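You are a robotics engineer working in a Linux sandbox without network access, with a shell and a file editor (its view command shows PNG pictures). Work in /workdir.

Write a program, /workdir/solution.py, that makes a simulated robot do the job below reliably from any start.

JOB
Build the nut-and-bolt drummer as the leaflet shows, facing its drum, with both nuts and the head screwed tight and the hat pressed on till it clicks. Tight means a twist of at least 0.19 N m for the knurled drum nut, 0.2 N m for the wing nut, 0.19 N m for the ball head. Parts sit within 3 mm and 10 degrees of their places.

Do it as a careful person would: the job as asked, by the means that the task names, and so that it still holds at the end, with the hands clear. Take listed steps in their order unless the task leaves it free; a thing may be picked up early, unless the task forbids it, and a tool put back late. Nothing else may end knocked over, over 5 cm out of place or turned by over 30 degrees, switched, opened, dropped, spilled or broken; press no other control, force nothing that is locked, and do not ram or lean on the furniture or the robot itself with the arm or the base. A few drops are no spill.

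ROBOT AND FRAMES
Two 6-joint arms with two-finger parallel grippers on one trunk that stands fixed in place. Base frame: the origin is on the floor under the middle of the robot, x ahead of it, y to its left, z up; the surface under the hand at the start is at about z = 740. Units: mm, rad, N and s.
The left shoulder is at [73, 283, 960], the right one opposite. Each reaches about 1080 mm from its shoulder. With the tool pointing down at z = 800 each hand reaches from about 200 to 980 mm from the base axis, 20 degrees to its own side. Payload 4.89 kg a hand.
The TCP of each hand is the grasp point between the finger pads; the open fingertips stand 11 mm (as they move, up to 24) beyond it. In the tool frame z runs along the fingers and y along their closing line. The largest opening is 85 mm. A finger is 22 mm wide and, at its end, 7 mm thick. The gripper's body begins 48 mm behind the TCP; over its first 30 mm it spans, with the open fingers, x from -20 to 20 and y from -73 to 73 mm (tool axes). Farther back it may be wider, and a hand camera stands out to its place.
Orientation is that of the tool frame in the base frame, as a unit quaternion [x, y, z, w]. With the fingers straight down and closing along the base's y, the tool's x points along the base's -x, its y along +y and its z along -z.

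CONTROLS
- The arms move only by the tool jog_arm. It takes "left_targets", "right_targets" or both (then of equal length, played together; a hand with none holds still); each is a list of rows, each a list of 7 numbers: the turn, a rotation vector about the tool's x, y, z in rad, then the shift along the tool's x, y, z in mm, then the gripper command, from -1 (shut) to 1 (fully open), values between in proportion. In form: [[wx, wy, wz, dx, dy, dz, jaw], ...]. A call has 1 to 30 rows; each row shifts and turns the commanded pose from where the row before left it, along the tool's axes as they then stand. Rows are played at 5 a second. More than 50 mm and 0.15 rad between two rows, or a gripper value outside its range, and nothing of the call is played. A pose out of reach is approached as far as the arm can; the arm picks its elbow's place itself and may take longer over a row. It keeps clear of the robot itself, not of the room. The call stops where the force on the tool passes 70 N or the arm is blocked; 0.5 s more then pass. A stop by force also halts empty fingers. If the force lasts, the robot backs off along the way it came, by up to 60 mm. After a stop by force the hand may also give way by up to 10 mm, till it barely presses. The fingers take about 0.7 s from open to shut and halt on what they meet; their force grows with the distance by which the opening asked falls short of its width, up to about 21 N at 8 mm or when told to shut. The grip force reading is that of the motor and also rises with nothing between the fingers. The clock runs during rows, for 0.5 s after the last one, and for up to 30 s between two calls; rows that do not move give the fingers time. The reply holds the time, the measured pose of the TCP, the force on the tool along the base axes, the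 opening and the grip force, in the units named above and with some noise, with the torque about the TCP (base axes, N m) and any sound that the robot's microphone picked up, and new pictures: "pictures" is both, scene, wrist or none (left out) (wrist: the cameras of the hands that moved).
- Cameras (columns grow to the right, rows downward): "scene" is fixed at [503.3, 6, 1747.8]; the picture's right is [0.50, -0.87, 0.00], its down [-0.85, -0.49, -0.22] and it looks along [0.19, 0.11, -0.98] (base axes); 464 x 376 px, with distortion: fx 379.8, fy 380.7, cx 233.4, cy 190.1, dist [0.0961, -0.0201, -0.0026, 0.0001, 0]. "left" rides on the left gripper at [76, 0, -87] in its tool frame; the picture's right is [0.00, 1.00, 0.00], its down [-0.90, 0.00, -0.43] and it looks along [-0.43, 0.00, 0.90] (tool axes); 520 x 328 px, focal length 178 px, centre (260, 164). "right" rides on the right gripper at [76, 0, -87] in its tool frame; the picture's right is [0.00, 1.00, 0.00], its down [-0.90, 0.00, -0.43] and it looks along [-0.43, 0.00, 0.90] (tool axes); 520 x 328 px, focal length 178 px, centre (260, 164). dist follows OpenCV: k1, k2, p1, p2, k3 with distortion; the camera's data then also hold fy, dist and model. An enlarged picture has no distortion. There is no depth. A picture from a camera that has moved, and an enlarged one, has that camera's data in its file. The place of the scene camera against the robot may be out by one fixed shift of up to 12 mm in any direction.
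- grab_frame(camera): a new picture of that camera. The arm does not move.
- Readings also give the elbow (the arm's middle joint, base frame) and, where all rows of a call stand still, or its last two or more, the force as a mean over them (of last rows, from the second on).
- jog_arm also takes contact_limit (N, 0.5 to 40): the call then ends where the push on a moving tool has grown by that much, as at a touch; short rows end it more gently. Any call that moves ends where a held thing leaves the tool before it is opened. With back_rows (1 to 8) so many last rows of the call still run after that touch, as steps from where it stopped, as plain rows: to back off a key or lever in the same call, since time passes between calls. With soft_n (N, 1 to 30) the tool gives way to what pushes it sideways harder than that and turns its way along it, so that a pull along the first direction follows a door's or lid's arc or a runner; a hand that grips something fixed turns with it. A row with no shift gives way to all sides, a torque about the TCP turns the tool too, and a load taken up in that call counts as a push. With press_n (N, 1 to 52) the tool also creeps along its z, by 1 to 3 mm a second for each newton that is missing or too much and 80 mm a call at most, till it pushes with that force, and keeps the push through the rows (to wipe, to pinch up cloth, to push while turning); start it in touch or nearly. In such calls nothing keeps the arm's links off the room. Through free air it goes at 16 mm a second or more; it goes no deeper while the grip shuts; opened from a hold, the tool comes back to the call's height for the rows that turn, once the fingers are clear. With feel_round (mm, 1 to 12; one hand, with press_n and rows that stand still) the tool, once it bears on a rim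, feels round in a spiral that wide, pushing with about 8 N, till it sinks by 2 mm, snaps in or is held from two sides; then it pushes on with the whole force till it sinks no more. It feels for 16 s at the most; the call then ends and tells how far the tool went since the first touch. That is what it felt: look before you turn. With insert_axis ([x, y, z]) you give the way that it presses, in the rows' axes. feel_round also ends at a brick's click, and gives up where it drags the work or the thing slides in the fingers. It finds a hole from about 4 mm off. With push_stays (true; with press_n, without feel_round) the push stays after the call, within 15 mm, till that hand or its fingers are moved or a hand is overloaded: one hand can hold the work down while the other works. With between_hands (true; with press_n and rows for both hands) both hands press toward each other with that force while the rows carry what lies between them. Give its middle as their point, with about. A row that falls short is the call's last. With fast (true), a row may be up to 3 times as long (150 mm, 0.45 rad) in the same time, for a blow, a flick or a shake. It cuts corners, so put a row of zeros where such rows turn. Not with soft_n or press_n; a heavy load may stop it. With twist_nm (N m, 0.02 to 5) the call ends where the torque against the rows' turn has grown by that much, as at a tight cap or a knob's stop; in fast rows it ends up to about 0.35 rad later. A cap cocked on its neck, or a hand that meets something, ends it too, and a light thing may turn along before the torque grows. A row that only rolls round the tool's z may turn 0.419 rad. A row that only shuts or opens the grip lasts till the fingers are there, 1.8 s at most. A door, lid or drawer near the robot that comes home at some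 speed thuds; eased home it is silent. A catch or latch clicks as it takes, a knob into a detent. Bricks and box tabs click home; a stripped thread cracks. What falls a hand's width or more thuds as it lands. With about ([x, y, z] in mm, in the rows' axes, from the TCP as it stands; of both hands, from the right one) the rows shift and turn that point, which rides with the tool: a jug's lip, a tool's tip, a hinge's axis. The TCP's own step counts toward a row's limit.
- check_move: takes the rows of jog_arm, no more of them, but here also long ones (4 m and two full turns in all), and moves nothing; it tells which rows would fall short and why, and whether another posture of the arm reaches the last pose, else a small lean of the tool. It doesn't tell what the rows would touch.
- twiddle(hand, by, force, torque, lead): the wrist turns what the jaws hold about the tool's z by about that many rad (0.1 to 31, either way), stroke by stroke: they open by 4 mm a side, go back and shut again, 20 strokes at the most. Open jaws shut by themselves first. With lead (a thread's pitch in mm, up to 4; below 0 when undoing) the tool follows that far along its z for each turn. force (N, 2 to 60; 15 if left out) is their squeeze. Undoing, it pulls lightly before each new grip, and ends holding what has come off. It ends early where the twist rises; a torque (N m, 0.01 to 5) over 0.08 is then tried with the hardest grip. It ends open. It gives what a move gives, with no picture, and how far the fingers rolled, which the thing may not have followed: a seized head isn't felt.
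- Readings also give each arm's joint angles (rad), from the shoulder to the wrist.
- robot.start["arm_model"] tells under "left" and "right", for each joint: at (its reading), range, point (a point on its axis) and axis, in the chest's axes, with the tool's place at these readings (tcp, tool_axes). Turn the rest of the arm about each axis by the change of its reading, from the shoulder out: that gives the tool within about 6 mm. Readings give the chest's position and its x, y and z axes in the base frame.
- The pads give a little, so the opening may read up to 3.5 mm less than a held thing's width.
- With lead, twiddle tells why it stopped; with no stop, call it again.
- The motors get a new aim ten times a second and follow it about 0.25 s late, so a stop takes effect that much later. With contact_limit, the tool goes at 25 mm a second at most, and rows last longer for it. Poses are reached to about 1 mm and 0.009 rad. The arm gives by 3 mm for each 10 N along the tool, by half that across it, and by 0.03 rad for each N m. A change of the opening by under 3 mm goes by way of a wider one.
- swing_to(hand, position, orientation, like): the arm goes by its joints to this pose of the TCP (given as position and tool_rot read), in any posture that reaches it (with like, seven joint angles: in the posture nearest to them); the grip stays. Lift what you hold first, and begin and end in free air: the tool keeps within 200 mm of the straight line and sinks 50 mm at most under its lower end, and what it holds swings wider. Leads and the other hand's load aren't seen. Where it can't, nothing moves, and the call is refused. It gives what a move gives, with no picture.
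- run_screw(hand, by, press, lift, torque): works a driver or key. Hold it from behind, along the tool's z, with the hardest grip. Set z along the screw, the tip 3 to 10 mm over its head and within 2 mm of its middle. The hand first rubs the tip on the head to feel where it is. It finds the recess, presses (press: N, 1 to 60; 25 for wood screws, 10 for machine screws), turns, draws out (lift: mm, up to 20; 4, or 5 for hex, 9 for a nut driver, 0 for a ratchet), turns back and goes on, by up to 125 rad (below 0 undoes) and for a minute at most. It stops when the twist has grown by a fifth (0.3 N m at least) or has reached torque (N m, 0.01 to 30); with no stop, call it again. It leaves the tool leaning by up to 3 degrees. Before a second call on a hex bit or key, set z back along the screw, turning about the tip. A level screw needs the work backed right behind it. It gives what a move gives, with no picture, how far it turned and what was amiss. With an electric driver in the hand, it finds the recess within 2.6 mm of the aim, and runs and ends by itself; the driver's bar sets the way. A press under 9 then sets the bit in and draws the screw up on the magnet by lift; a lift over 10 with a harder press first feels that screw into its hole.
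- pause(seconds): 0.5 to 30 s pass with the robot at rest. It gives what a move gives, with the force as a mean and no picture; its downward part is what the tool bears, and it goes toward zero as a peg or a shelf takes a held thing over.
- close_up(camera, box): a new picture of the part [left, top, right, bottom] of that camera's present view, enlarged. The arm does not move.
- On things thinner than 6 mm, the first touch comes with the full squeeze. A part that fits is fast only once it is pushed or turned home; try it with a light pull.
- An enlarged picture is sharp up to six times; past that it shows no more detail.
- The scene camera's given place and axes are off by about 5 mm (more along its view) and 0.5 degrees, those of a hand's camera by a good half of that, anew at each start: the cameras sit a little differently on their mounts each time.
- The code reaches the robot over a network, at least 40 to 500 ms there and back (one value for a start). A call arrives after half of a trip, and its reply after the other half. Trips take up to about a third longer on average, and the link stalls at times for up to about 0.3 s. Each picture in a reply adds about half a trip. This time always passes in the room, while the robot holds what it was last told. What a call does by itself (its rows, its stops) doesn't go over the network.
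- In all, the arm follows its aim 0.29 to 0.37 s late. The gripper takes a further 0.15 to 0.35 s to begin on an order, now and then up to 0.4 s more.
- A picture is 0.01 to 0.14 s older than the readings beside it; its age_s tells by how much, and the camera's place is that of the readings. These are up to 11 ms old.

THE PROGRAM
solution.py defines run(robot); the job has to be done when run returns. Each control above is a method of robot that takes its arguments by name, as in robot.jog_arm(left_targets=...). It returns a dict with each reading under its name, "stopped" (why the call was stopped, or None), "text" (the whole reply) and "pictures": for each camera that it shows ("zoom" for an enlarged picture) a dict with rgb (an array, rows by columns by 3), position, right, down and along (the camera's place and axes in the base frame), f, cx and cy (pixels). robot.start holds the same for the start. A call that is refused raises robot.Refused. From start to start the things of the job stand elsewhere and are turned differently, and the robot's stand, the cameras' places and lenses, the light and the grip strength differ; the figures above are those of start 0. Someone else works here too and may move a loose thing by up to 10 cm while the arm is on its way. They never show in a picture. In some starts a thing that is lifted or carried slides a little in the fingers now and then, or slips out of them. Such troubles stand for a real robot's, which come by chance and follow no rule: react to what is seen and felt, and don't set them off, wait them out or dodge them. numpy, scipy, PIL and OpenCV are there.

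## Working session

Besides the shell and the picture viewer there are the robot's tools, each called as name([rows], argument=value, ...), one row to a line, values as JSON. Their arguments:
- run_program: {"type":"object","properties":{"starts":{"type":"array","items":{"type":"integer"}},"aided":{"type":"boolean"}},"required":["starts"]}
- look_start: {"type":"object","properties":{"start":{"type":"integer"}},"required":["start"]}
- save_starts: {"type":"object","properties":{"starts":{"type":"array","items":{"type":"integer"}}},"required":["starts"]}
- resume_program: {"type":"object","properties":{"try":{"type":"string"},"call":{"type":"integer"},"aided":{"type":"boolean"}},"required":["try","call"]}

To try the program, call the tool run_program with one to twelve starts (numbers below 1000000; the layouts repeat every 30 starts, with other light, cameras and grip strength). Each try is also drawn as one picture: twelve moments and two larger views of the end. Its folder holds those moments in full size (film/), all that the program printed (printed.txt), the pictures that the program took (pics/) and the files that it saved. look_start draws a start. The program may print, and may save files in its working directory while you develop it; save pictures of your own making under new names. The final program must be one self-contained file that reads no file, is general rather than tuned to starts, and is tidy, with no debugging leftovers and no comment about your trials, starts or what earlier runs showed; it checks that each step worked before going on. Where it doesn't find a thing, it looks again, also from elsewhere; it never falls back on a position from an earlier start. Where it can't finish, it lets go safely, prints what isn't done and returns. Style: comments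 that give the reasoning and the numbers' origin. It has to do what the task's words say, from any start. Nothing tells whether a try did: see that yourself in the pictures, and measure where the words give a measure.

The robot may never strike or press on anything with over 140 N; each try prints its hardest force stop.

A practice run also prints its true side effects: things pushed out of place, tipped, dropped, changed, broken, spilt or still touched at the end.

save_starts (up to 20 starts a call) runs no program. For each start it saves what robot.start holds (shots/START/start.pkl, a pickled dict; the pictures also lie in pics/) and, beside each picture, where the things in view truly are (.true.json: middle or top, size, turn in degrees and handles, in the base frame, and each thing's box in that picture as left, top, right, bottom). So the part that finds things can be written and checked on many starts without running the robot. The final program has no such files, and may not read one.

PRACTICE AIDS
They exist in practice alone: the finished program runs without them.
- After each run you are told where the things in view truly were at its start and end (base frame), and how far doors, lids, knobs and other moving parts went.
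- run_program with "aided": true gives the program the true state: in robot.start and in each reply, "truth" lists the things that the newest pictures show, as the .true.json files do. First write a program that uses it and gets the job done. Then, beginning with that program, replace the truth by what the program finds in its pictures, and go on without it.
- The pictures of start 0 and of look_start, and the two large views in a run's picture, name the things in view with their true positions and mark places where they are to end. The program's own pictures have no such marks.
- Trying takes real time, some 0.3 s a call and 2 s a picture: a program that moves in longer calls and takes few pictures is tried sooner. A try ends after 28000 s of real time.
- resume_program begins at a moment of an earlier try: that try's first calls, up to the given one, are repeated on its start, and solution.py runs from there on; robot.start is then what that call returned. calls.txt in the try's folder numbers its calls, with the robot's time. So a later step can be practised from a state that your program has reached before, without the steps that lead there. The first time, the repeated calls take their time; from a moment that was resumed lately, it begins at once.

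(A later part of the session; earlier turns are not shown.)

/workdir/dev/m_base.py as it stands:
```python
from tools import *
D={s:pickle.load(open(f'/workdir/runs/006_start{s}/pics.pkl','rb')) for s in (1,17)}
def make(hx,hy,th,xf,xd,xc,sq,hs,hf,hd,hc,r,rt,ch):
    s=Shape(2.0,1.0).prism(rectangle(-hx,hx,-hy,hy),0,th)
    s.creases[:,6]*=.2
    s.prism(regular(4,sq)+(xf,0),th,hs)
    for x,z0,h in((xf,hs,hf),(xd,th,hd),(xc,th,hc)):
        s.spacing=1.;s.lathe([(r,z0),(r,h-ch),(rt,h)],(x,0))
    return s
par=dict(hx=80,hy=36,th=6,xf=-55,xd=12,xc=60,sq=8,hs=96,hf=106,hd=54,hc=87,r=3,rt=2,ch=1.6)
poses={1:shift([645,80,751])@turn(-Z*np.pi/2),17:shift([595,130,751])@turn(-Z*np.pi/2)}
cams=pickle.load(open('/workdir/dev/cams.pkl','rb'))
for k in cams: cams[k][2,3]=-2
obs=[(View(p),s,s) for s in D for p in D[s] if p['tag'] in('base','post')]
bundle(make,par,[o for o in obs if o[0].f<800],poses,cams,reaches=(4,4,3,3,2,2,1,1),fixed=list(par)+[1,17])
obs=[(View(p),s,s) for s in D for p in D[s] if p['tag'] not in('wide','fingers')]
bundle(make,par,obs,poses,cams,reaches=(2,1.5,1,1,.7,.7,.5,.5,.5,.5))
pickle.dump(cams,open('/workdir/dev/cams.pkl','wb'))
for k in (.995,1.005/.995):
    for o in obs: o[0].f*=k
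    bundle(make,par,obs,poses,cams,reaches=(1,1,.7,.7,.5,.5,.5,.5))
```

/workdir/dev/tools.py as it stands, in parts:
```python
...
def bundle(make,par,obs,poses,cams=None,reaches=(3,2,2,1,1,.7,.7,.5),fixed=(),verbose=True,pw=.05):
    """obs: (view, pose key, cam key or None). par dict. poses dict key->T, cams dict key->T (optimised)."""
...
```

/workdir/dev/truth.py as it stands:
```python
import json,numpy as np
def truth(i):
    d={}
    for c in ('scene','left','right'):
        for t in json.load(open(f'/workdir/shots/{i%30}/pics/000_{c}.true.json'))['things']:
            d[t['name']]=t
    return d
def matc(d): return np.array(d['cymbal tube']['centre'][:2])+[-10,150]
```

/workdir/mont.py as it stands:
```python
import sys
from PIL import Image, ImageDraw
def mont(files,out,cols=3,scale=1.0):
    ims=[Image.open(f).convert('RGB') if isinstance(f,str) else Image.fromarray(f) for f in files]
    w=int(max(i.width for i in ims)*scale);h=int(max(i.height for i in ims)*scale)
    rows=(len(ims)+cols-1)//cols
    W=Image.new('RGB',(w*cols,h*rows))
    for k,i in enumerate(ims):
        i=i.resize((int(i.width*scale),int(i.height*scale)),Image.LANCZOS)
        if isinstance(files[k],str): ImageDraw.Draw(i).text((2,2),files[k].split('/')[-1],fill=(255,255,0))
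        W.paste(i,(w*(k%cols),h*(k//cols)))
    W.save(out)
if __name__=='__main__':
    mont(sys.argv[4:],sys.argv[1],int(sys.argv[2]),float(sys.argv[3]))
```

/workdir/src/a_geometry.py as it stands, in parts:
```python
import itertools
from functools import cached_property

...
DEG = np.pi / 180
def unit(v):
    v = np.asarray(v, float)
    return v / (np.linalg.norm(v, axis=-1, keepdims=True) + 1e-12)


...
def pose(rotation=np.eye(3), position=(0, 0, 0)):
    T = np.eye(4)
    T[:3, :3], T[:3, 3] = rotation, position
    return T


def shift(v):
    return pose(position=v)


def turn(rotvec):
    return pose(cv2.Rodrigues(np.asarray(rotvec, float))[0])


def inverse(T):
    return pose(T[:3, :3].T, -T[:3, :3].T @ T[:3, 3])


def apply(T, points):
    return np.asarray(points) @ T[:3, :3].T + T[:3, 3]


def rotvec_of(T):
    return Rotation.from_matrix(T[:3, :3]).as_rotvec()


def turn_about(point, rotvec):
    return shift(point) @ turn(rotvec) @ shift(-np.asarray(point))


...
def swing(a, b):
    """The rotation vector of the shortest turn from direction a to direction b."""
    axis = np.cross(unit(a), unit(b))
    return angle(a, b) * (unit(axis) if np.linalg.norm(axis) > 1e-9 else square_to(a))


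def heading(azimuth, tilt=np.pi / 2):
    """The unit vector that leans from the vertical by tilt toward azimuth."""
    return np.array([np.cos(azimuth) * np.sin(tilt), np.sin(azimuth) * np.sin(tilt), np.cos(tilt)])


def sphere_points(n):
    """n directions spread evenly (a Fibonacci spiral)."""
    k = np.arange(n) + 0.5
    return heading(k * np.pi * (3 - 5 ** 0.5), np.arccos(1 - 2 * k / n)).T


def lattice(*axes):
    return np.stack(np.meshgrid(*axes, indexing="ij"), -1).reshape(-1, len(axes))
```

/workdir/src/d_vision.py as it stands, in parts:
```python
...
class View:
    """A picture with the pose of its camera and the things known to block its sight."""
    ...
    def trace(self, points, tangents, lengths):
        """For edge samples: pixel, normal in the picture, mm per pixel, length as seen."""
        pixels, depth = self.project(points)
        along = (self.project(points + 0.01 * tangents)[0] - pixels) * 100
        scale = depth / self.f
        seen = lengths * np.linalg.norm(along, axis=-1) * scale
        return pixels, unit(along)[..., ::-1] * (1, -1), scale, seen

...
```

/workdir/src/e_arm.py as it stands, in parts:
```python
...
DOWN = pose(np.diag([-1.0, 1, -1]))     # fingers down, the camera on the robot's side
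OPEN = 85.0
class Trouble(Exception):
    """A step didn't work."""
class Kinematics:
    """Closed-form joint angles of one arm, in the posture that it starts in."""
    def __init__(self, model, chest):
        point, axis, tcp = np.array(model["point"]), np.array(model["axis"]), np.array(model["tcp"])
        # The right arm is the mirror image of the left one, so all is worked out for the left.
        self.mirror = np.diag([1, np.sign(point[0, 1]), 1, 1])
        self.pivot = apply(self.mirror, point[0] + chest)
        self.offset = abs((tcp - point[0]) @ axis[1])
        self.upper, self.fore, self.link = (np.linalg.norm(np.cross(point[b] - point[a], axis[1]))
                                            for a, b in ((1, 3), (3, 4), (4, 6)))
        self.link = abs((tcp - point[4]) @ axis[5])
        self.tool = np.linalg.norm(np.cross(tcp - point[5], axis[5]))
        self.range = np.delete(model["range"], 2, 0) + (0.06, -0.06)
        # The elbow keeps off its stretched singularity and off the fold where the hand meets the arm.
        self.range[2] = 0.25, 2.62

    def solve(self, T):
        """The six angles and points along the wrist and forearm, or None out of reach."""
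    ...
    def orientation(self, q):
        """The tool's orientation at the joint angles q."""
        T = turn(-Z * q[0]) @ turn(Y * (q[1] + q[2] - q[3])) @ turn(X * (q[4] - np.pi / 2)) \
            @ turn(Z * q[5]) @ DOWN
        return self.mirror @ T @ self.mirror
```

```bash
cd /workdir; python3 - <<'E'
s=open('src/e_arm.py').read()
s=s.replace('''        self.upper, self.fore, self.link = (np.linalg.norm(np.cross(point[b] - point[a], axis[1]))
                                            for a, b in ((1, 3), (3, 4), (4, 6)))
''','''        self.upper, self.fore = (np.linalg.norm(np.cross(point[b] - point[a], axis[1]))
                                 for a, b in ((1, 3), (3, 4)))
''')
s+='''
def fingertip(opening):
    """How far the fingertips stand beyond the TCP: they swing on 57 mm links, from 11 to 24 mm."""
    return np.sqrt(57.0 ** 2 - (opening / 2 - 5.5) ** 2) - 32.6


def finger_boxes(opening):
    """Boxes (x0, x1, y0, y1, z0, z1) round the +y finger: pad, its backing, then the linkage."""
    y, z = opening / 2, fingertip(opening)
    return [(-11, 11, y, y + 7.5, z - 38, z),
            (-8, 8, y + 7, y + 14.5, z - 25, z - 6),
            (-8, 8, y + 7, y + 18, z - 40, z - 25),
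            (-20, 20, y + 1.5, y + 15, z - 55, z - 39),
            (-14, 14, y + 7, y + 31, z - 58, z - 42),
            (-20, 20, 0, max(63, y + 31), -95, -48)]


def box_skin(box, spacing):
    axes = [np.linspace(a, b, int(np.ceil((b - a) / spacing)) + 1) for a, b in np.reshape(box, (3, 2))]
    points = lattice(*axes)
    return points[((points == box[::2]) | (points == box[1::2])).any(1)]


def both_fingers(points):
    return np.vstack([points, points * (1, -1, 1)])


# The hand behind the fingers, measured in a picture from the other hand: the round
# housing, the camera, its stalk and the small box opposite.
HOUSING = np.vstack([
    [38 * heading(a) + z * Z for a in np.arange(0, 6.2, 0.24) for z in np.arange(-80, -200, -9)],
    box_skin((61, 97, -15, 15, -112, -77), 8), box_skin((36, 65, -6, 6, -120, -98), 8),
    box_skin((-54, -29, -22, 22, -118, -76), 8)])
LINK_BALL = 55 * sphere_points(50)      # the wrist and the forearm are about 100 mm thick


@lru_cache(maxsize=None)
def finger_clouds(opening):
    """Points on the slim ends of the fingers, and on their linkage."""
    boxes = finger_boxes(opening)
    return (both_fingers(np.vstack([box_skin(b, 2.5) for b in boxes[:3]])),
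            both_fingers(np.vstack([box_skin(b, 5.5) for b in boxes[3:]])))


class Relief:
    """The height of the table and all on it, in 1 mm cells, to keep the arms clear of it."""

    CORNER, CELLS = np.array([100, -800]), (1250, 1700)

    def __init__(self, heights):
        self.heights = heights
        self._widened = {}

    @classmethod
    def level(cls, z):
        return cls(np.full(cls.CELLS, z, np.float32))

    def cells(self, points):
        ij = np.clip((points[..., :2] - self.CORNER + 0.5).astype(int), 0, np.subtract(self.CELLS, 1))
        return ij[..., 0], ij[..., 1]

    def raised(self, points):
        """A copy that reaches up to these points."""
        heights = self.heights.copy()
        np.maximum.at(heights, self.cells(points), points[:, 2].astype(np.float32))
        return Relief(heights)

    def height(self, points, margin=0):
        """The greatest height within margin mm of each point."""
        if margin not in self._widened:
            form = cv2.MORPH_ELLIPSE if 1 < margin < 10 else cv2.MORPH_RECT
            self._widened[margin] = cv2.dilate(
                self.heights, cv2.getStructuringElement(form, (2 * margin + 1,) * 2))
        return self._widened[margin][self.cells(points)]

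    def gap(self, points, margin=0):
        return (points[:, 2] - self.height(points, margin)).min()


class Arm:
    """One arm with its gripper and its camera."""

    JOINT_STEP = 0.1 * DEG      # the joint readings at rest are all multiples of this
    CAMERA = pose(np.array([[0, 1, 0], [-0.903, 0, -0.43], [-0.43, 0, 0.903]]).T, (76, 0, -87.5))
    PICTURE = np.array([520, 328])

    def __init__(self, robot, side):
        self.robot, self.side = robot, side
        self.kinematics = Kinematics(robot.start["arm_model"][side], robot.start["chest position"])
        self.focal = robot.start["pictures"][side]["f"]
        self.correction = np.eye(4)     # from the camera's given pose to its true one
        self.aim = OPEN                 # the opening asked for
        self.load = None                # points of what is held, in the tool frame
        self.read(robot.start)

    def read(self, reply):
        def value(name):
            return np.array(reply[f"{self.side}_{name}"])
        self.pose = pose(Rotation.from_quat(value("tool_rot")).as_matrix(), value("position"))
        self.joints = np.delete(value("joint angles"), 2)
        self.opening = float(value("opening"))
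        self.force, self.torque = value("wrist_force"), value("wrist_torque")
        return reply

    def fits(self, T, relief, openings=None, spare=0, load=None):
        """Whether the arm reaches T and is clear of the relief there, with spare mm in hand."""
        if load is not None and relief.gap(apply(T, load), spare) < spare:
            return False
        # The margins grow with the distance from the fingertips, as the hand's model gets rougher.
        for opening in openings or (self.opening,):
            tips, linkage = finger_clouds(round(opening))
            if relief.gap(apply(T, tips), 1 + spare) < 0.5 + spare \\
                    or relief.gap(apply(T, linkage), 3 + spare) < 2 + spare:
                return False
        if relief.gap(apply(T, HOUSING), 6 + spare) < 4 + spare:
            return False
        solution = self.kinematics.solve(T)
        return solution is not None and relief.gap((solution[1][:, None] + LINK_BALL).reshape(-1, 3), 15) > 5

    def rows(self, path):
        jaw = float(np.clip(self.aim / OPEN * 2 - 1, -1, 1))
        steps = (inverse(a) @ b for a, b in zip([self.pose, *path], path))
        return [[*rotvec_of(step).tolist(), *step[:3, 3].tolist(), jaw] for step in steps]

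    def play(self, path, rest=1, **options):
        """Follow a list of poses, then stand for some rows, since the arm lags its aim."""
        rows = self.rows([*path, *[path[-1] if len(path) else self.pose] * rest])
        for first in range(0, len(rows), 30):
            reply = self.read(self.robot.jog_arm(**{f"{self.side}_targets": rows[first:first + 30]},
                                                 **options))
            if reply["stopped"]:
                break
        return reply

    def line(self, a, b, step=45.0):
        """Poses along the straight way from a to b, within a row's limits."""
        way, rotvec = b[:3, 3] - a[:3, 3], rotvec_of(b @ inverse(a))
        n = int(max(1, np.ceil(np.linalg.norm(way) / step), np.ceil(np.linalg.norm(rotvec) / 0.14)))
        return [shift(way * k / n) @ turn_about(a[:3, 3], rotvec * k / n) @ a for k in range(1, n + 1)]

    def sweep(self, a, b):
        """As line, but turning the way the joints do, so that the wrist stays in its range."""
        ends = [self.kinematics.solve(T) for T in (a, b)]
        if any(end is None for end in ends):
            return None
        for n in itertools.count(int(np.linalg.norm(b[:3, 3] - a[:3, 3]) / 49) + 1):
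            path = [shift(a[:3, 3] + t * (b - a)[:3, 3])
                    @ self.kinematics.orientation(ends[0][0] + t * (ends[1][0] - ends[0][0]))
                    for t in np.arange(1, n) / n] + [b]
            if all(np.trace(p[:3, :3].T @ q[:3, :3]) > 1 + 2 * np.cos(0.147)
                   for p, q in zip([a, *path], path)):
                return path

    def go(self, T, step=45.0, **options):
        return self.play(self.line(self.pose, T, step), **options)

    def route(self, T, relief):
        """A clear way to T: up as far as needed, across, and down."""
        start = self.pose
        for z in min(start[2, 3], T[2, 3]) + np.arange(0, 400, 15):
            a, b = (shift(Z * max(0, z - end[2, 3])) @ end for end in (start, T))
            across = self.sweep(a, b)
            if across is None:
                continue
            checks = [p for u, v in zip([a, *across], across) for p in self.line(u, v, 16)]
            if all(self.fits(p, relief, (self.opening, max(self.opening, self.aim)), 8, self.load)
                   for p in [a, *checks]):
                # A still row at each corner keeps the lagging arm from cutting it.
                return (self.line(start, a) + [a] if z > start[2, 3] else []) + across \\
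                    + ([b] + self.line(b, T, 30) if z > T[2, 3] else [])
        return None

    def travel(self, T, relief):
        path = self.route(T, relief)
        if path is None:
            raise Trouble(f"the {self.side} hand has no clear way")
        stopped = self.play(path)["stopped"]
        if stopped or np.linalg.norm((self.pose - T)[:3, 3]) > 8:
            raise Trouble(f"the {self.side} hand didn't arrive ({stopped})")

    def exact(self, T, point):
        """The pose nearest T that is a whole number of joint steps away.

        One step moves the hand by up to 1 mm; the best mix of steps brings the
        given point (tool frame) within about 0.1 mm, for a lean of 0.2 degrees.
        """
        centre = apply(self.pose, point)

        def moved(twist):
            return shift(twist[3:]) @ turn_about(centre, twist[:3]) @ self.pose
        near = [self.kinematics.solve(moved(twist)) for twist in np.vstack([np.zeros(6), 1e-5 * np.eye(6)])]
        if any(solution is None for solution in near):
            return T
        to_steps = np.array([q - near[0][0] for q, _ in near[1:]]).T / 1e-5 / self.JOINT_STEP
        wanted = np.r_[rotvec_of(T @ inverse(self.pose)), apply(T, point) - centre]
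        twists = (np.round(to_steps @ wanted) + lattice(*[range(-2, 3)] * 6)) @ np.linalg.inv(to_steps).T
        return moved(twists[np.linalg.norm((twists - wanted) * (35, 35, 20, 1, 1, 0.5), axis=1).argmin()])

    def grip(self, opening):
        self.aim = opening
        return self.play([], rest=2)

    def look(self, points=None, blockers=()):
        """A picture, enlarged as far as still shows the points."""
        if points is None:
            picture = self.robot.grab_frame(camera=self.side)["pictures"][self.side]
        else:
            q = apply(inverse(self.pose @ self.CAMERA @ self.correction), points)
            pixels = np.clip(self.PICTURE / 2 + self.focal * q[:, :2] / np.maximum(q[:, 2:], 1),
                             0, self.PICTURE)
            half = np.clip((np.ptp(pixels, axis=0) / self.PICTURE).max(), 1 / 6, 1) * self.PICTURE / 2
            middle = np.clip((pixels.min(0) + pixels.max(0)) / 2, half, self.PICTURE - half)
            box = np.r_[middle - half, middle + half].round(2).tolist()
            picture = self.robot.close_up(camera=self.side, box=box)["pictures"]["zoom"]
        return View(picture, self.correction, [(Fingers(self.opening), self.pose), *blockers])

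    def viewpoint(self, target, direction, distance, relief, yaw=None):
        """The handiest pose from which the camera sees target from about that direction."""
        now = np.arctan2(-self.pose[1, 0], -self.pose[0, 0])
        yaws = np.arange(-3, 4) * 30 * DEG if yaw is None else yaw * np.array([1, 0.8, 0.6])
        home = unit(apply(self.kinematics.mirror, self.kinematics.pivot) + 500 * Z - target)
        options = []
        # Rows 55 to 150 of the picture are well clear of the fingers and of its border.
        for rank, way in enumerate([direction, unit(direction + 0.4 * Z), unit(direction + 0.5 * home),
                                    unit(direction + 1.5 * home), unit(direction + 2 * Z), home]):
            for roll, col, row in itertools.product(yaws, (-0.6, -0.3, 0, 0.3, 0.6), (-0.6, -0.35, -0.08)):
                T = turn(Z * roll) @ DOWN
                lean = swing(T[:3, :3] @ self.CAMERA[:3, :3] @ (col, row, 1), -way)
                T = turn(lean) @ T
                T = shift(target + distance * way - apply(T, self.CAMERA[:3, 3])) @ T
                options.append((2 * rank + np.linalg.norm(lean) + 0.5 * abs(col) + 0.5 * abs(row + 0.35)
                                + (0.3 * abs(roll - now) + 0.2 * abs(roll) if yaw is None
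                                   else 2 * abs(roll - yaw)), T))
        for _, T in sorted(options, key=lambda option: option[0]):
            if self.fits(T, relief, (self.opening, max(self.opening, self.aim)), 10, self.load):
                return T
        return None


class Fingers:
    """The hand's own fingers, as something that blocks its camera's sight."""

    def __init__(self, opening):
        boxes = np.reshape(finger_boxes(opening), (-1, 3, 2)) + (-0.4, 0.4)
        self.boxes = np.vstack([boxes, boxes * np.array([1, -1, 1])[:, None]])

    def hides(self, points, eye):
        t = (self.boxes[:, None] - eye[:, None]) / (points - eye + 1e-9)[:, :, None]
        enter, leave = t.min(3).max(2), t.max(3).min(2)
        return ((enter < leave) & (enter < 1) & (leave > 0)).any(0)

'''
open('src/e_arm.py','w').write(s)
E
sed -i 's/import cached_property/import cached_property, lru_cache/' src/a_geometry.py
cat > dev/rec.py <<'E'

# ---- dev recorder ----
import os, pickle, time, traceback
cv2.setNumThreads(1)
_LOG=open('log.txt','w'); _T0=time.time()
np.set_printoptions(precision=2,suppress=True,linewidth=200)
def log(*a): print('%5.0f'%(time.time()-_T0),*a,file=_LOG,flush=True)
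TAG=['']
_look=Arm.look
def _rec(self,points=None,blockers=()):
    v=_look(self,points,blockers)
    f=sorted((x for x in os.listdir('pics') if x.endswith('.png')),key=lambda x:int(x.split('_')[0]))[-1]
    v.file=f
    with open('views.pkl','ab') as o: pickle.dump(dict(file=f,tag=TAG[0],side=self.side,pose=self.pose,opening=self.opening,correction=self.correction),o)
    return v
Arm.look=_rec
E
cat > dev/collect.py <<'E'
def corners(c,h): return np.array(c)+lattice(*[(-x,x) for x in h])
def run(robot):
    T={t['name']:t for t in robot.start['truth']}
    M=np.array(T['cymbal tube']['centre'])+[-10,150,-35]
    import json
    for c in ('scene','left','right'):
        for i in range(20):
            if os.getcwd().endswith('start%d'%i) or int(os.getcwd().split('start')[-1])%30==i:
                for t in json.load(open(f'/workdir/shots/{i}/pics/000_{c}.true.json'))['things']: T.setdefault(t['name'],t)
    L,R=Arm(robot,'left'),Arm(robot,'right')
    g=lattice(np.arange(0,230.),np.arange(-260,260.))
    rel=Relief.level(800).raised(M+np.c_[g[:,0]+150,g[:,1],np.minimum(270,g[:,0]*1.45)]).raised(M+lattice(np.arange(-50,-40),np.arange(-65,65),[106])).raised(M+lattice(np.arange(-120,100),np.arange(380,600),[100]))
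    park={L:shift([430,480,1060])@DOWN,R:shift([430,-480,1060])@DOWN}
    R.travel(park[R],rel)
    TAG[0]='over';L.travel(shift([600,30,1150])@turn(-Y*.15)@DOWN,rel);L.look()
    r=robot.grab_frame(camera='left');pickle.dump((T,r.get('truth')),open('truth.pkl','wb'))
    B=M+[-45,0,0]
    names=['copper drum','long stool nut','leg piece','body spring','arm piece','knurled drum nut','wing nut','ball head','hat','cymbal','drum skin','cymbal tube']
    def see(a,*k,**kw):
        P=a.viewpoint(*k,rel,**kw)
        if P is None: log('no viewpoint',a.side,k);return False
        try: a.travel(P,rel)
        except Trouble as e: log(e,a.joints,a.kinematics.solve(P)[0]);return False
        return True
    for a,sg in((L,1),(R,-1)):
        for i,(az,tilt,dist,yaw) in enumerate([(180,15,260,0),(0,0,190,100),(90,38,200,40),(0,0,170,0),(270,38,200,-40),(0,0,190,-100),(180,40,210,0)]):
            if not see(a,B+[0,0,70],heading(az*DEG,tilt*DEG),dist,yaw=yaw*DEG): continue
            TAG[0]='cal%d'%i
            if i==0: a.look(corners(B+[0,0,30],(55,100,30)))
            for y,z in((55,96),(-12,44),(-60,77)): a.look(corners(B+[0,y,z],(5,5,10)))
        for y in ((330,0) if sg>0 else (-330,)):
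            if not see(a,M+[-15,y*.8,0],unit([-10,y*.2,380]),385): continue
            TAG[0]='tile%d'%y
            for x in(-180,-15,150):
                for dy in(-110,110): a.look(corners(M+[x,y*.8+dy,0],(88,120,0)))
        todo=[n for n in names if (T[n]['centre'][1]>0)==(sg>0)]
        todo.sort(key=lambda n:T[n]['centre'][1])
        while todo:
            grp=[n for n in todo if np.linalg.norm(np.subtract(T[n]['centre'],T[todo[0]]['centre']))<190]
            todo=[n for n in todo if n not in grp]
            c=np.mean([T[n]['centre'] for n in grp],0)
            for az,tilt in((245,36),(180,3),(115,36)):
                if not see(a,c,heading(az*DEG,tilt*DEG),290): continue
                for n in grp:
                    TAG[0]=n;r=max(T[n]['size'])/2+12;a.look(np.array(T[n]['centre'])+r*sphere_points(30))
        a.travel(park[a],rel)
        log('done',a.side)
E
cat > build.sh <<'E'
#!/bin/bash
# usage: build.sh [extra dev files]; no args = final program
cd /workdir; if [ $# -gt 0 ]; then echo 'import os; os.environ["OPENBLAS_NUM_THREADS"]="1"' > solution.py; else : > solution.py; fi
cat src/*.py "$@" >> solution.py; python3 -m py_compile solution.py; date
E
chmod +x build.sh; ./build.sh dev/rec.py dev/collect.py
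```

```text
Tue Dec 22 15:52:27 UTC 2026
```

run_program(starts=[5,6,11,19], aided=true)

```text
start 5: the program ran to its end; ended at 167 s after 133 calls; force stops 0; side effects: none; picture: runs/007_start5/film.png
truly, at the start (base frame, mm): copper drum middle [599.0, -143.0, 764.0], turned -30.0 degrees; drum skin middle [670.0, -255.0, 764.0], turned -90.0 degrees; cymbal tube middle [750.0, -170.0, 786.0], turned -90.0 degrees; cymbal middle [755.0, -255.0, 765.0], turned -90.0 degrees; long stool nut middle [793.0, 123.0, 765.0], turned 168.0 degrees; leg piece middle [848.0, 196.0, 759.0], turned 128.0 degrees; body spring middle [701.0, 153.0, 770.0], turned 142.0 degrees; arm piece middle [760.0, 213.0, 775.0], turned -90.0 degrees; knurled drum nut middle [605.0, 109.0, 752.0], turned -92.0 degrees; wing nut middle [818.0, 46.0, 760.0], turned -99.0 degrees; ball head middle [622.0, 178.0, 767.0], turned 152.0 degrees; hat middle [618.0, -62.0, 758.0], turned 170.0 degrees; drummer base middle [695.0, -20.0, 804.0], turned -90.0 degrees; green work mat middle [740.0, -20.0, 767.0], turned -90.0 degrees; red t-shirt middle [737.0, 447.0, 779.0], its own corners (two of the hem, then the upper outer ends) [[763.0, 386.0, 745.0], [716.0, 437.0, 745.0], [749.0, 554.0, 745.0], [778.0, 471.0, 745.0]], the middle of its top edge [756.0, 462.0, 823.0], 17% lying open
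truly, at the end (base frame, mm): copper drum middle [599.0, -143.0, 764.0], turned -30.0 degrees; drum skin middle [670.0, -255.0, 764.0], turned -90.0 degrees; cymbal tube middle [750.0, -170.0, 786.0], turned -90.0 degrees; cymbal middle [755.0, -255.0, 765.0], turned -90.0 degrees; long stool nut middle [793.0, 123.0, 765.0], turned 168.0 degrees; leg piece middle [848.0, 196.0, 759.0], turned 128.0 degrees; body spring middle [701.0, 153.0, 770.0], turned 142.0 degrees; arm piece middle [760.0, 213.0, 775.0], turned -90.0 degrees; knurled drum nut middle [605.0, 109.0, 752.0], turned -92.0 degrees; wing nut middle [818.0, 46.0, 760.0], turned -99.0 degrees; ball head middle [622.0, 178.0, 767.0], turned 152.0 degrees; hat middle [618.0, -62.0, 758.0], turned 170.0 degrees; folded blue t-shirt middle [720.0, -478.0, 771.0], turned -89.0 degrees; red t-shirt middle [737.0, 447.0, 779.0], its own corners (two of the hem, then the upper outer ends) [[763.0, 386.0, 745.0], [716.0, 437.0, 745.0], [749.0, 554.0, 745.0], [778.0, 471.0, 745.0]], the middle of its top edge [756.0, 462.0, 823.0], 17% lying open; white basket middle [725.0, 465.0, 770.0], turned -90.0 degrees; folded blue t-shirt middle [728.0, -473.0, 750.0], turned -91.0 degrees

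start 6: the program ran to its end; ended at 116 s after 136 calls; force stops 0; side effects: none; picture: runs/007_start6/film.png
truly, at the start (base frame, mm): copper drum middle [807.0, 4.0, 769.0], turned 136.0 degrees; drum skin middle [670.0, -205.0, 764.0], turned -90.0 degrees; cymbal tube middle [750.0, -120.0, 786.0], turned -90.0 degrees; cymbal middle [755.0, -205.0, 765.0], turned -90.0 degrees; long stool nut middle [841.0, 292.0, 765.0], turned 19.0 degrees; leg piece middle [595.0, 10.0, 753.0], turned 162.0 degrees; body spring middle [739.0, 268.0, 770.0], turned 124.0 degrees; arm piece middle [571.0, 171.0, 746.0], turned 176.0 degrees; knurled drum nut middle [659.0, 172.0, 758.0], turned 169.0 degrees; wing nut middle [831.0, 182.0, 760.0], turned -20.0 degrees; ball head middle [889.0, -60.0, 752.0], turned 111.0 degrees; hat middle [860.0, -147.0, 758.0], turned 70.0 degrees; folded blue t-shirt middle [720.0, -428.0, 771.0], turned -89.0 degrees; folded blue t-shirt middle [728.0, -423.0, 750.0], turned -91.0 degrees; drummer base middle [695.0, 30.0, 804.0], turned -90.0 degrees; green work mat middle [740.0, 30.0, 767.0], turned -90.0 degrees
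truly, at the end (base frame, mm): copper drum middle [807.0, 4.0, 769.0], turned 136.0 degrees; drum skin middle [670.0, -205.0, 764.0], turned -90.0 degrees; cymbal tube middle [750.0, -120.0, 786.0], turned -90.0 degrees; cymbal middle [755.0, -205.0, 765.0], turned -90.0 degrees; long stool nut middle [841.0, 292.0, 765.0], turned 19.0 degrees; leg piece middle [595.0, 10.0, 753.0], turned 162.0 degrees; body spring middle [739.0, 268.0, 770.0], turned 124.0 degrees; arm piece middle [571.0, 171.0, 746.0], turned 176.0 degrees; knurled drum nut middle [659.0, 172.0, 758.0], turned 169.0 degrees; wing nut middle [831.0, 182.0, 760.0], turned -20.0 degrees; ball head middle [889.0, -60.0, 752.0], turned 111.0 degrees; hat middle [860.0, -147.0, 758.0], turned 70.0 degrees; folded blue t-shirt middle [720.0, -428.0, 771.0], turned -89.0 degrees; red t-shirt middle [737.0, 497.0, 779.0], its own corners (two of the hem, then the upper outer ends) [[763.0, 436.0, 745.0], [716.0, 487.0, 745.0], [749.0, 604.0, 745.0], [778.0, 521.0, 745.0]], the middle of its top edge [756.0, 512.0, 823.0], 17% lying open; white basket middle [725.0, 515.0, 770.0], turned -90.0 degrees; folded blue t-shirt middle [728.0, -423.0, 750.0], turned -91.0 degrees

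start 11: the program crashed; ended at 67 s after 78 calls; force stops 0; side effects: none; picture: runs/007_start11/film.png
truly, at the start (base frame, mm): copper drum middle [589.0, -191.0, 758.0], turned -32.0 degrees; drum skin middle [670.0, -205.0, 764.0], turned -90.0 degrees; cymbal tube middle [750.0, -120.0, 786.0], turned -90.0 degrees; cymbal middle [755.0, -205.0, 765.0], turned -90.0 degrees; long stool nut middle [777.0, -79.0, 765.0], turned 69.0 degrees; leg piece middle [599.0, 281.0, 752.0], turned -56.0 degrees; body spring middle [825.0, 341.0, 759.0], turned -176.0 degrees; arm piece middle [586.0, 104.0, 746.0], turned -106.0 degrees; knurled drum nut middle [792.0, 156.0, 758.0], turned -18.0 degrees; wing nut middle [845.0, 2.0, 760.0], turned 168.0 degrees; ball head middle [893.0, 99.0, 753.0], turned -57.0 degrees; hat middle [766.0, 17.0, 758.0], turned -43.0 degrees; folded blue t-shirt middle [720.0, -428.0, 771.0], turned -89.0 degrees; drummer base middle [695.0, 30.0, 804.0], turned -90.0 degrees; folded blue t-shirt middle [728.0, -423.0, 750.0], turned -91.0 degrees; green work mat middle [740.0, 30.0, 767.0], turned -90.0 degrees
truly, at the end (base frame, mm): copper drum middle [589.0, -191.0, 758.0], turned -32.0 degrees; drum skin middle [670.0, -205.0, 764.0], turned -90.0 degrees; cymbal tube middle [750.0, -120.0, 786.0], turned -90.0 degrees; cymbal middle [755.0, -205.0, 765.0], turned -90.0 degrees; long stool nut middle [777.0, -79.0, 765.0], turned 69.0 degrees; leg piece middle [599.0, 281.0, 752.0], turned -56.0 degrees; body spring middle [825.0, 341.0, 759.0], turned -176.0 degrees; arm piece middle [586.0, 104.0, 746.0], turned -106.0 degrees; knurled drum nut middle [792.0, 156.0, 758.0], turned -18.0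 degrees; wing nut middle [845.0, 2.0, 760.0], turned 168.0 degrees; ball head middle [893.0, 99.0, 753.0], turned -57.0 degrees; hat middle [766.0, 17.0, 758.0], turned -43.0 degrees; folded blue t-shirt middle [720.0, -428.0, 771.0], turned -89.0 degrees; red t-shirt middle [737.0, 497.0, 779.0], its own corners (two of the hem, then the upper outer ends) [[763.0, 436.0, 745.0], [716.0, 487.0, 745.0], [749.0, 604.0, 745.0], [778.0, 521.0, 745.0]], the middle of its top edge [756.0, 512.0, 823.0], 17% lying open; white basket middle [725.0, 515.0, 770.0], turned -90.0 degrees; folded blue t-shirt middle [728.0, -423.0, 750.0], turned -91.0 degrees
Traceback (most recent call last):
  File "solution.py", line 808, in run
    a.travel(park[a],rel)
    ~~~~~~~~^^^^^^^^^^^^^
  File "solution.py", line 674, in travel
    raise Trouble(f"the {self.side} hand didn't arrive ({stopped})")
<run_path>.Trouble: the left hand didn't arrive (None)

start 19: the program ran to its end; ended at 114 s after 133 calls; force stops 0; side effects: none; picture: runs/007_start19/film.png
truly, at the start (base frame, mm): copper drum middle [549.0, -170.0, 764.0], turned 59.0 degrees; drum skin middle [620.0, -205.0, 764.0], turned -90.0 degrees; cymbal tube middle [700.0, -120.0, 786.0], turned -90.0 degrees; cymbal middle [705.0, -205.0, 765.0], turned -90.0 degrees; long stool nut middle [538.0, -74.0, 752.0], turned -90.0 degrees; leg piece middle [550.0, 102.0, 754.0], turned 14.0 degrees; body spring middle [836.0, 171.0, 758.0], turned 39.0 degrees; arm piece middle [764.0, 299.0, 756.0], turned 78.0 degrees; knurled drum nut middle [730.0, 133.0, 758.0], turned 139.0 degrees; wing nut middle [741.0, 191.0, 760.0], turned 64.0 degrees; ball head middle [600.0, 163.0, 767.0],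 turned -102.0 degrees; hat middle [658.0, 239.0, 758.0], turned 107.0 degrees; folded blue t-shirt middle [670.0, -428.0, 771.0], turned -89.0 degrees; folded blue t-shirt middle [678.0, -423.0, 750.0], turned -91.0 degrees; drummer base middle [645.0, 30.0, 804.0], turned -90.0 degrees; teal t-shirt middle [908.0, -437.0, 779.0], its own corners (two of the hem, then the upper outer ends) [[882.0, -376.0, 745.0], [929.0, -427.0, 745.0], [896.0, -544.0, 745.0], [867.0, -461.0, 745.0]], the middle of its top edge [889.0, -452.0, 823.0], 17% lying open
truly, at the end (base frame, mm): copper drum middle [549.0, -170.0, 764.0], turned 59.0 degrees; drum skin middle [620.0, -205.0, 764.0], turned -90.0 degrees; cymbal tube middle [700.0, -120.0, 786.0], turned -90.0 degrees; cymbal middle [705.0, -205.0, 765.0], turned -90.0 degrees; long stool nut middle [538.0, -74.0, 752.0], turned -90.0 degrees; leg piece middle [550.0, 102.0, 754.0], turned 14.0 degrees; body spring middle [836.0, 171.0, 758.0], turned 39.0 degrees; arm piece middle [764.0, 299.0, 756.0], turned 78.0 degrees; knurled drum nut middle [730.0, 133.0, 758.0], turned 139.0 degrees; wing nut middle [741.0, 191.0, 760.0], turned 64.0 degrees; ball head middle [600.0, 163.0, 767.0], turned -102.0 degrees; hat middle [658.0, 239.0, 758.0], turned 107.0 degrees; red t-shirt middle [687.0, 497.0, 779.0], its own corners (two of the hem, then the upper outer ends) [[713.0, 436.0, 745.0], [666.0, 487.0, 745.0], [699.0, 604.0, 745.0], [728.0, 521.0, 745.0]], the middle of its top edge [706.0, 512.0, 823.0], 17% lying open; folded blue t-shirt middle [670.0, -428.0, 771.0], turned -89.0 degrees; white basket middle [675.0, 515.0, 770.0], turned -90.0 degrees; folded blue t-shirt middle [678.0, -423.0, 750.0], turned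 -91.0 degrees
```

```bash
cd /workdir; ls -l --time-style=full-iso runs/*/truth.pkl | cut -c30-; tail -n 12 $(ls -d runs/* | tail -4 | sed 's/$/\/log.txt/')
```

```text
 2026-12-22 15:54:22.753229293 +0000 runs/007_start11/truth.pkl
 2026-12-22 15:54:24.495709279 +0000 runs/007_start19/truth.pkl
 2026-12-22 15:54:20.938417542 +0000 runs/007_start5/truth.pkl
 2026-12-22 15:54:23.790639312 +0000 runs/007_start6/truth.pkl
==> runs/007_start11/log.txt <==

==> runs/007_start19/log.txt <==
  107 done left
  190 done right

==> runs/007_start5/log.txt <==
  134 done left
  236 done right

==> runs/007_start6/log.txt <==
  110 done left
  192 done right
```

```bash
cd /workdir; cat >> dev/rec.py <<'E'
class Spy:
    def __init__(s,robot): s._r=robot;s.start=robot.start;s.Refused=robot.Refused;s.n=0
    def __getattr__(s,name):
        f=getattr(s._r,name)
        def call(**k):
            s.n+=1;r=f(**k)
            if name in('close_up','grab_frame'): return r
            side=k.get('hand') or ('left' if 'left_targets' in k else 'right')
            o={a:b for a,b in k.items() if 'targets' not in a and a!='hand'}
            extra=r['text'].split('chest axes')[-1].split('\n',1)[1:] if 'chest axes' in r['text'] else [r['text']]
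            g=lambda x:r.get(side+'_'+x)
            with open('calls.log','a') as F: print(s.n,'t',r.get('time'),name,side[0],len(k.get(side+'_targets',[])),o or '','p',g('position'),'o',g('opening'),g('finger_force'),'F',g('wrist_force'),'M',g('wrist_torque'),'q',g('joint angles'),' '.join(extra).replace('\n',' | '),file=F)
            return r
        return call
E
cat >> dev/tools.py <<'E'
from PIL import Image
def load(d):
    out=[]
    with open(d+'/views.pkl','rb') as f:
        while True:
            try: m=pickle.load(f)
            except EOFError: break
            m['dir']=d;out.append(m)
    return out
def mkview(m,corr=None):
    p=json.load(open(m['dir']+'/pics/'+m['file'][:-3]+'json'));p['rgb']=np.array(Image.open(m['dir']+'/pics/'+m['file']).convert('RGB'))
    v=View(p,m['correction'] if corr is None else corr,[(Fingers(m['opening']),m['pose'])]);v.m=m
    return v
E
cd dev; cat > m_cal.py <<'E'
from tools import *
exec('def make'+open('m_base.py').read().split('def make')[1].split('par=dict')[0])
par=dict(hx=79.6,hy=35.5,th=7.7,xf=-55,xd=12,xc=60,sq=7.9,hs=96.3,hf=106,hd=54,hc=87,r=2.92,rt=2,ch=1.7)
poses={};cams={};obs=[]
for d in sorted(glob.glob('/workdir/runs/007*')):
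    s=int(d.split('start')[1]);M=load(d)
    for side in('left','right'):
        o=[(mkview(m),(s,side),(s,side)) for m in M if m['tag'].startswith('cal') and m['side']==side]
        if not o: continue
        obs+=o;cams[s,side]=np.eye(4);poses[s,side]=shift([*(matc(truth(s))+[-45,0]),751])@turn(-Z*np.pi/2)
bundle(make,par,obs,poses,cams,reaches=(6,6,5,5,4,4,3,3,2,2),fixed=list(par)+list(poses),verbose=False)
bundle(make,par,obs,poses,cams,reaches=(2,1.5,1,1,.7,.7),fixed=list(par),verbose=False)
bundle(make,par,obs,poses,cams,reaches=(.7,.5,.5,.4,.4),fixed=['hf','xf'])
pickle.dump(cams,open('cams7.pkl','wb'))
M=load('/workdir/runs/007_start6')
print([t for t in pickle.load(open('/workdir/runs/007_start6/truth.pkl','rb'))[1] if 'leaf' in t['name'] or 'basket' in t['name']])
mont([mkview(m).rgb.astype(np.uint8) for m in M if m['tag'] in('over','tile0','tile330')][:12],'/tmp/a.png',4,.8)
E
time python3 m_cal.py
```

```text
rms 0.101 w 12313 {'hx': 79.68, 'hy': 35.77, 'th': 7.45, 'xf': -55, 'xd': 12.01, 'xc': 60.07, 'sq': 7.98, 'hs': 96.42, 'hf': 106, 'hd': 54.08, 'hc': 87.05, 'r': 2.95, 'rt': 2.01, 'ch': 1.76}
 pose (11, 'left') [694.97  30.15 752.4 ] tilt 0.1 yaw -90.1
 pose (19, 'left') [645.3   29.69 752.32] tilt 0.1 yaw -90.0
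 pose (19, 'right') [645.49  29.1  750.66] tilt 0.2 yaw -89.9
 pose (5, 'left') [695.03 -19.85 752.54] tilt 0.1 yaw -89.9
 pose (5, 'right') [695.86 -19.8  750.75] tilt 0.0 yaw -90.0
 pose (6, 'left') [695.05  30.14 752.26] tilt 0.1 yaw -90.0
 pose (6, 'right') [694.68  30.9  750.75] tilt 0.0 yaw -89.8
 cam (11, 'left') [-1.26 -1.26  1.9 ] [-0.09  0.15 -0.1 ]
 cam (19, 'left') [-1.57 -1.01 -3.04] [-0.    0.31 -0.04]
 cam (19, 'right') [-1.93 -0.56  3.37] [-0.39  0.36 -0.15]
 cam (5, 'left') [ 0.93 -0.98 -5.23] [-0.07  0.08  0.04]
 cam (5, 'right') [-1.41  1.7   1.06] [ 0.09 -0.    0.07]
 cam (6, 'left') [-0.85  2.03 -1.84] [ 0.13  0.06 -0.14]
 cam (6, 'right') [-1.48 -1.62 -1.  ] [-0.02 -0.07 -0.65]
[]
real	0m40.724s
user	0m35.548s
sys	0m3.872s
```

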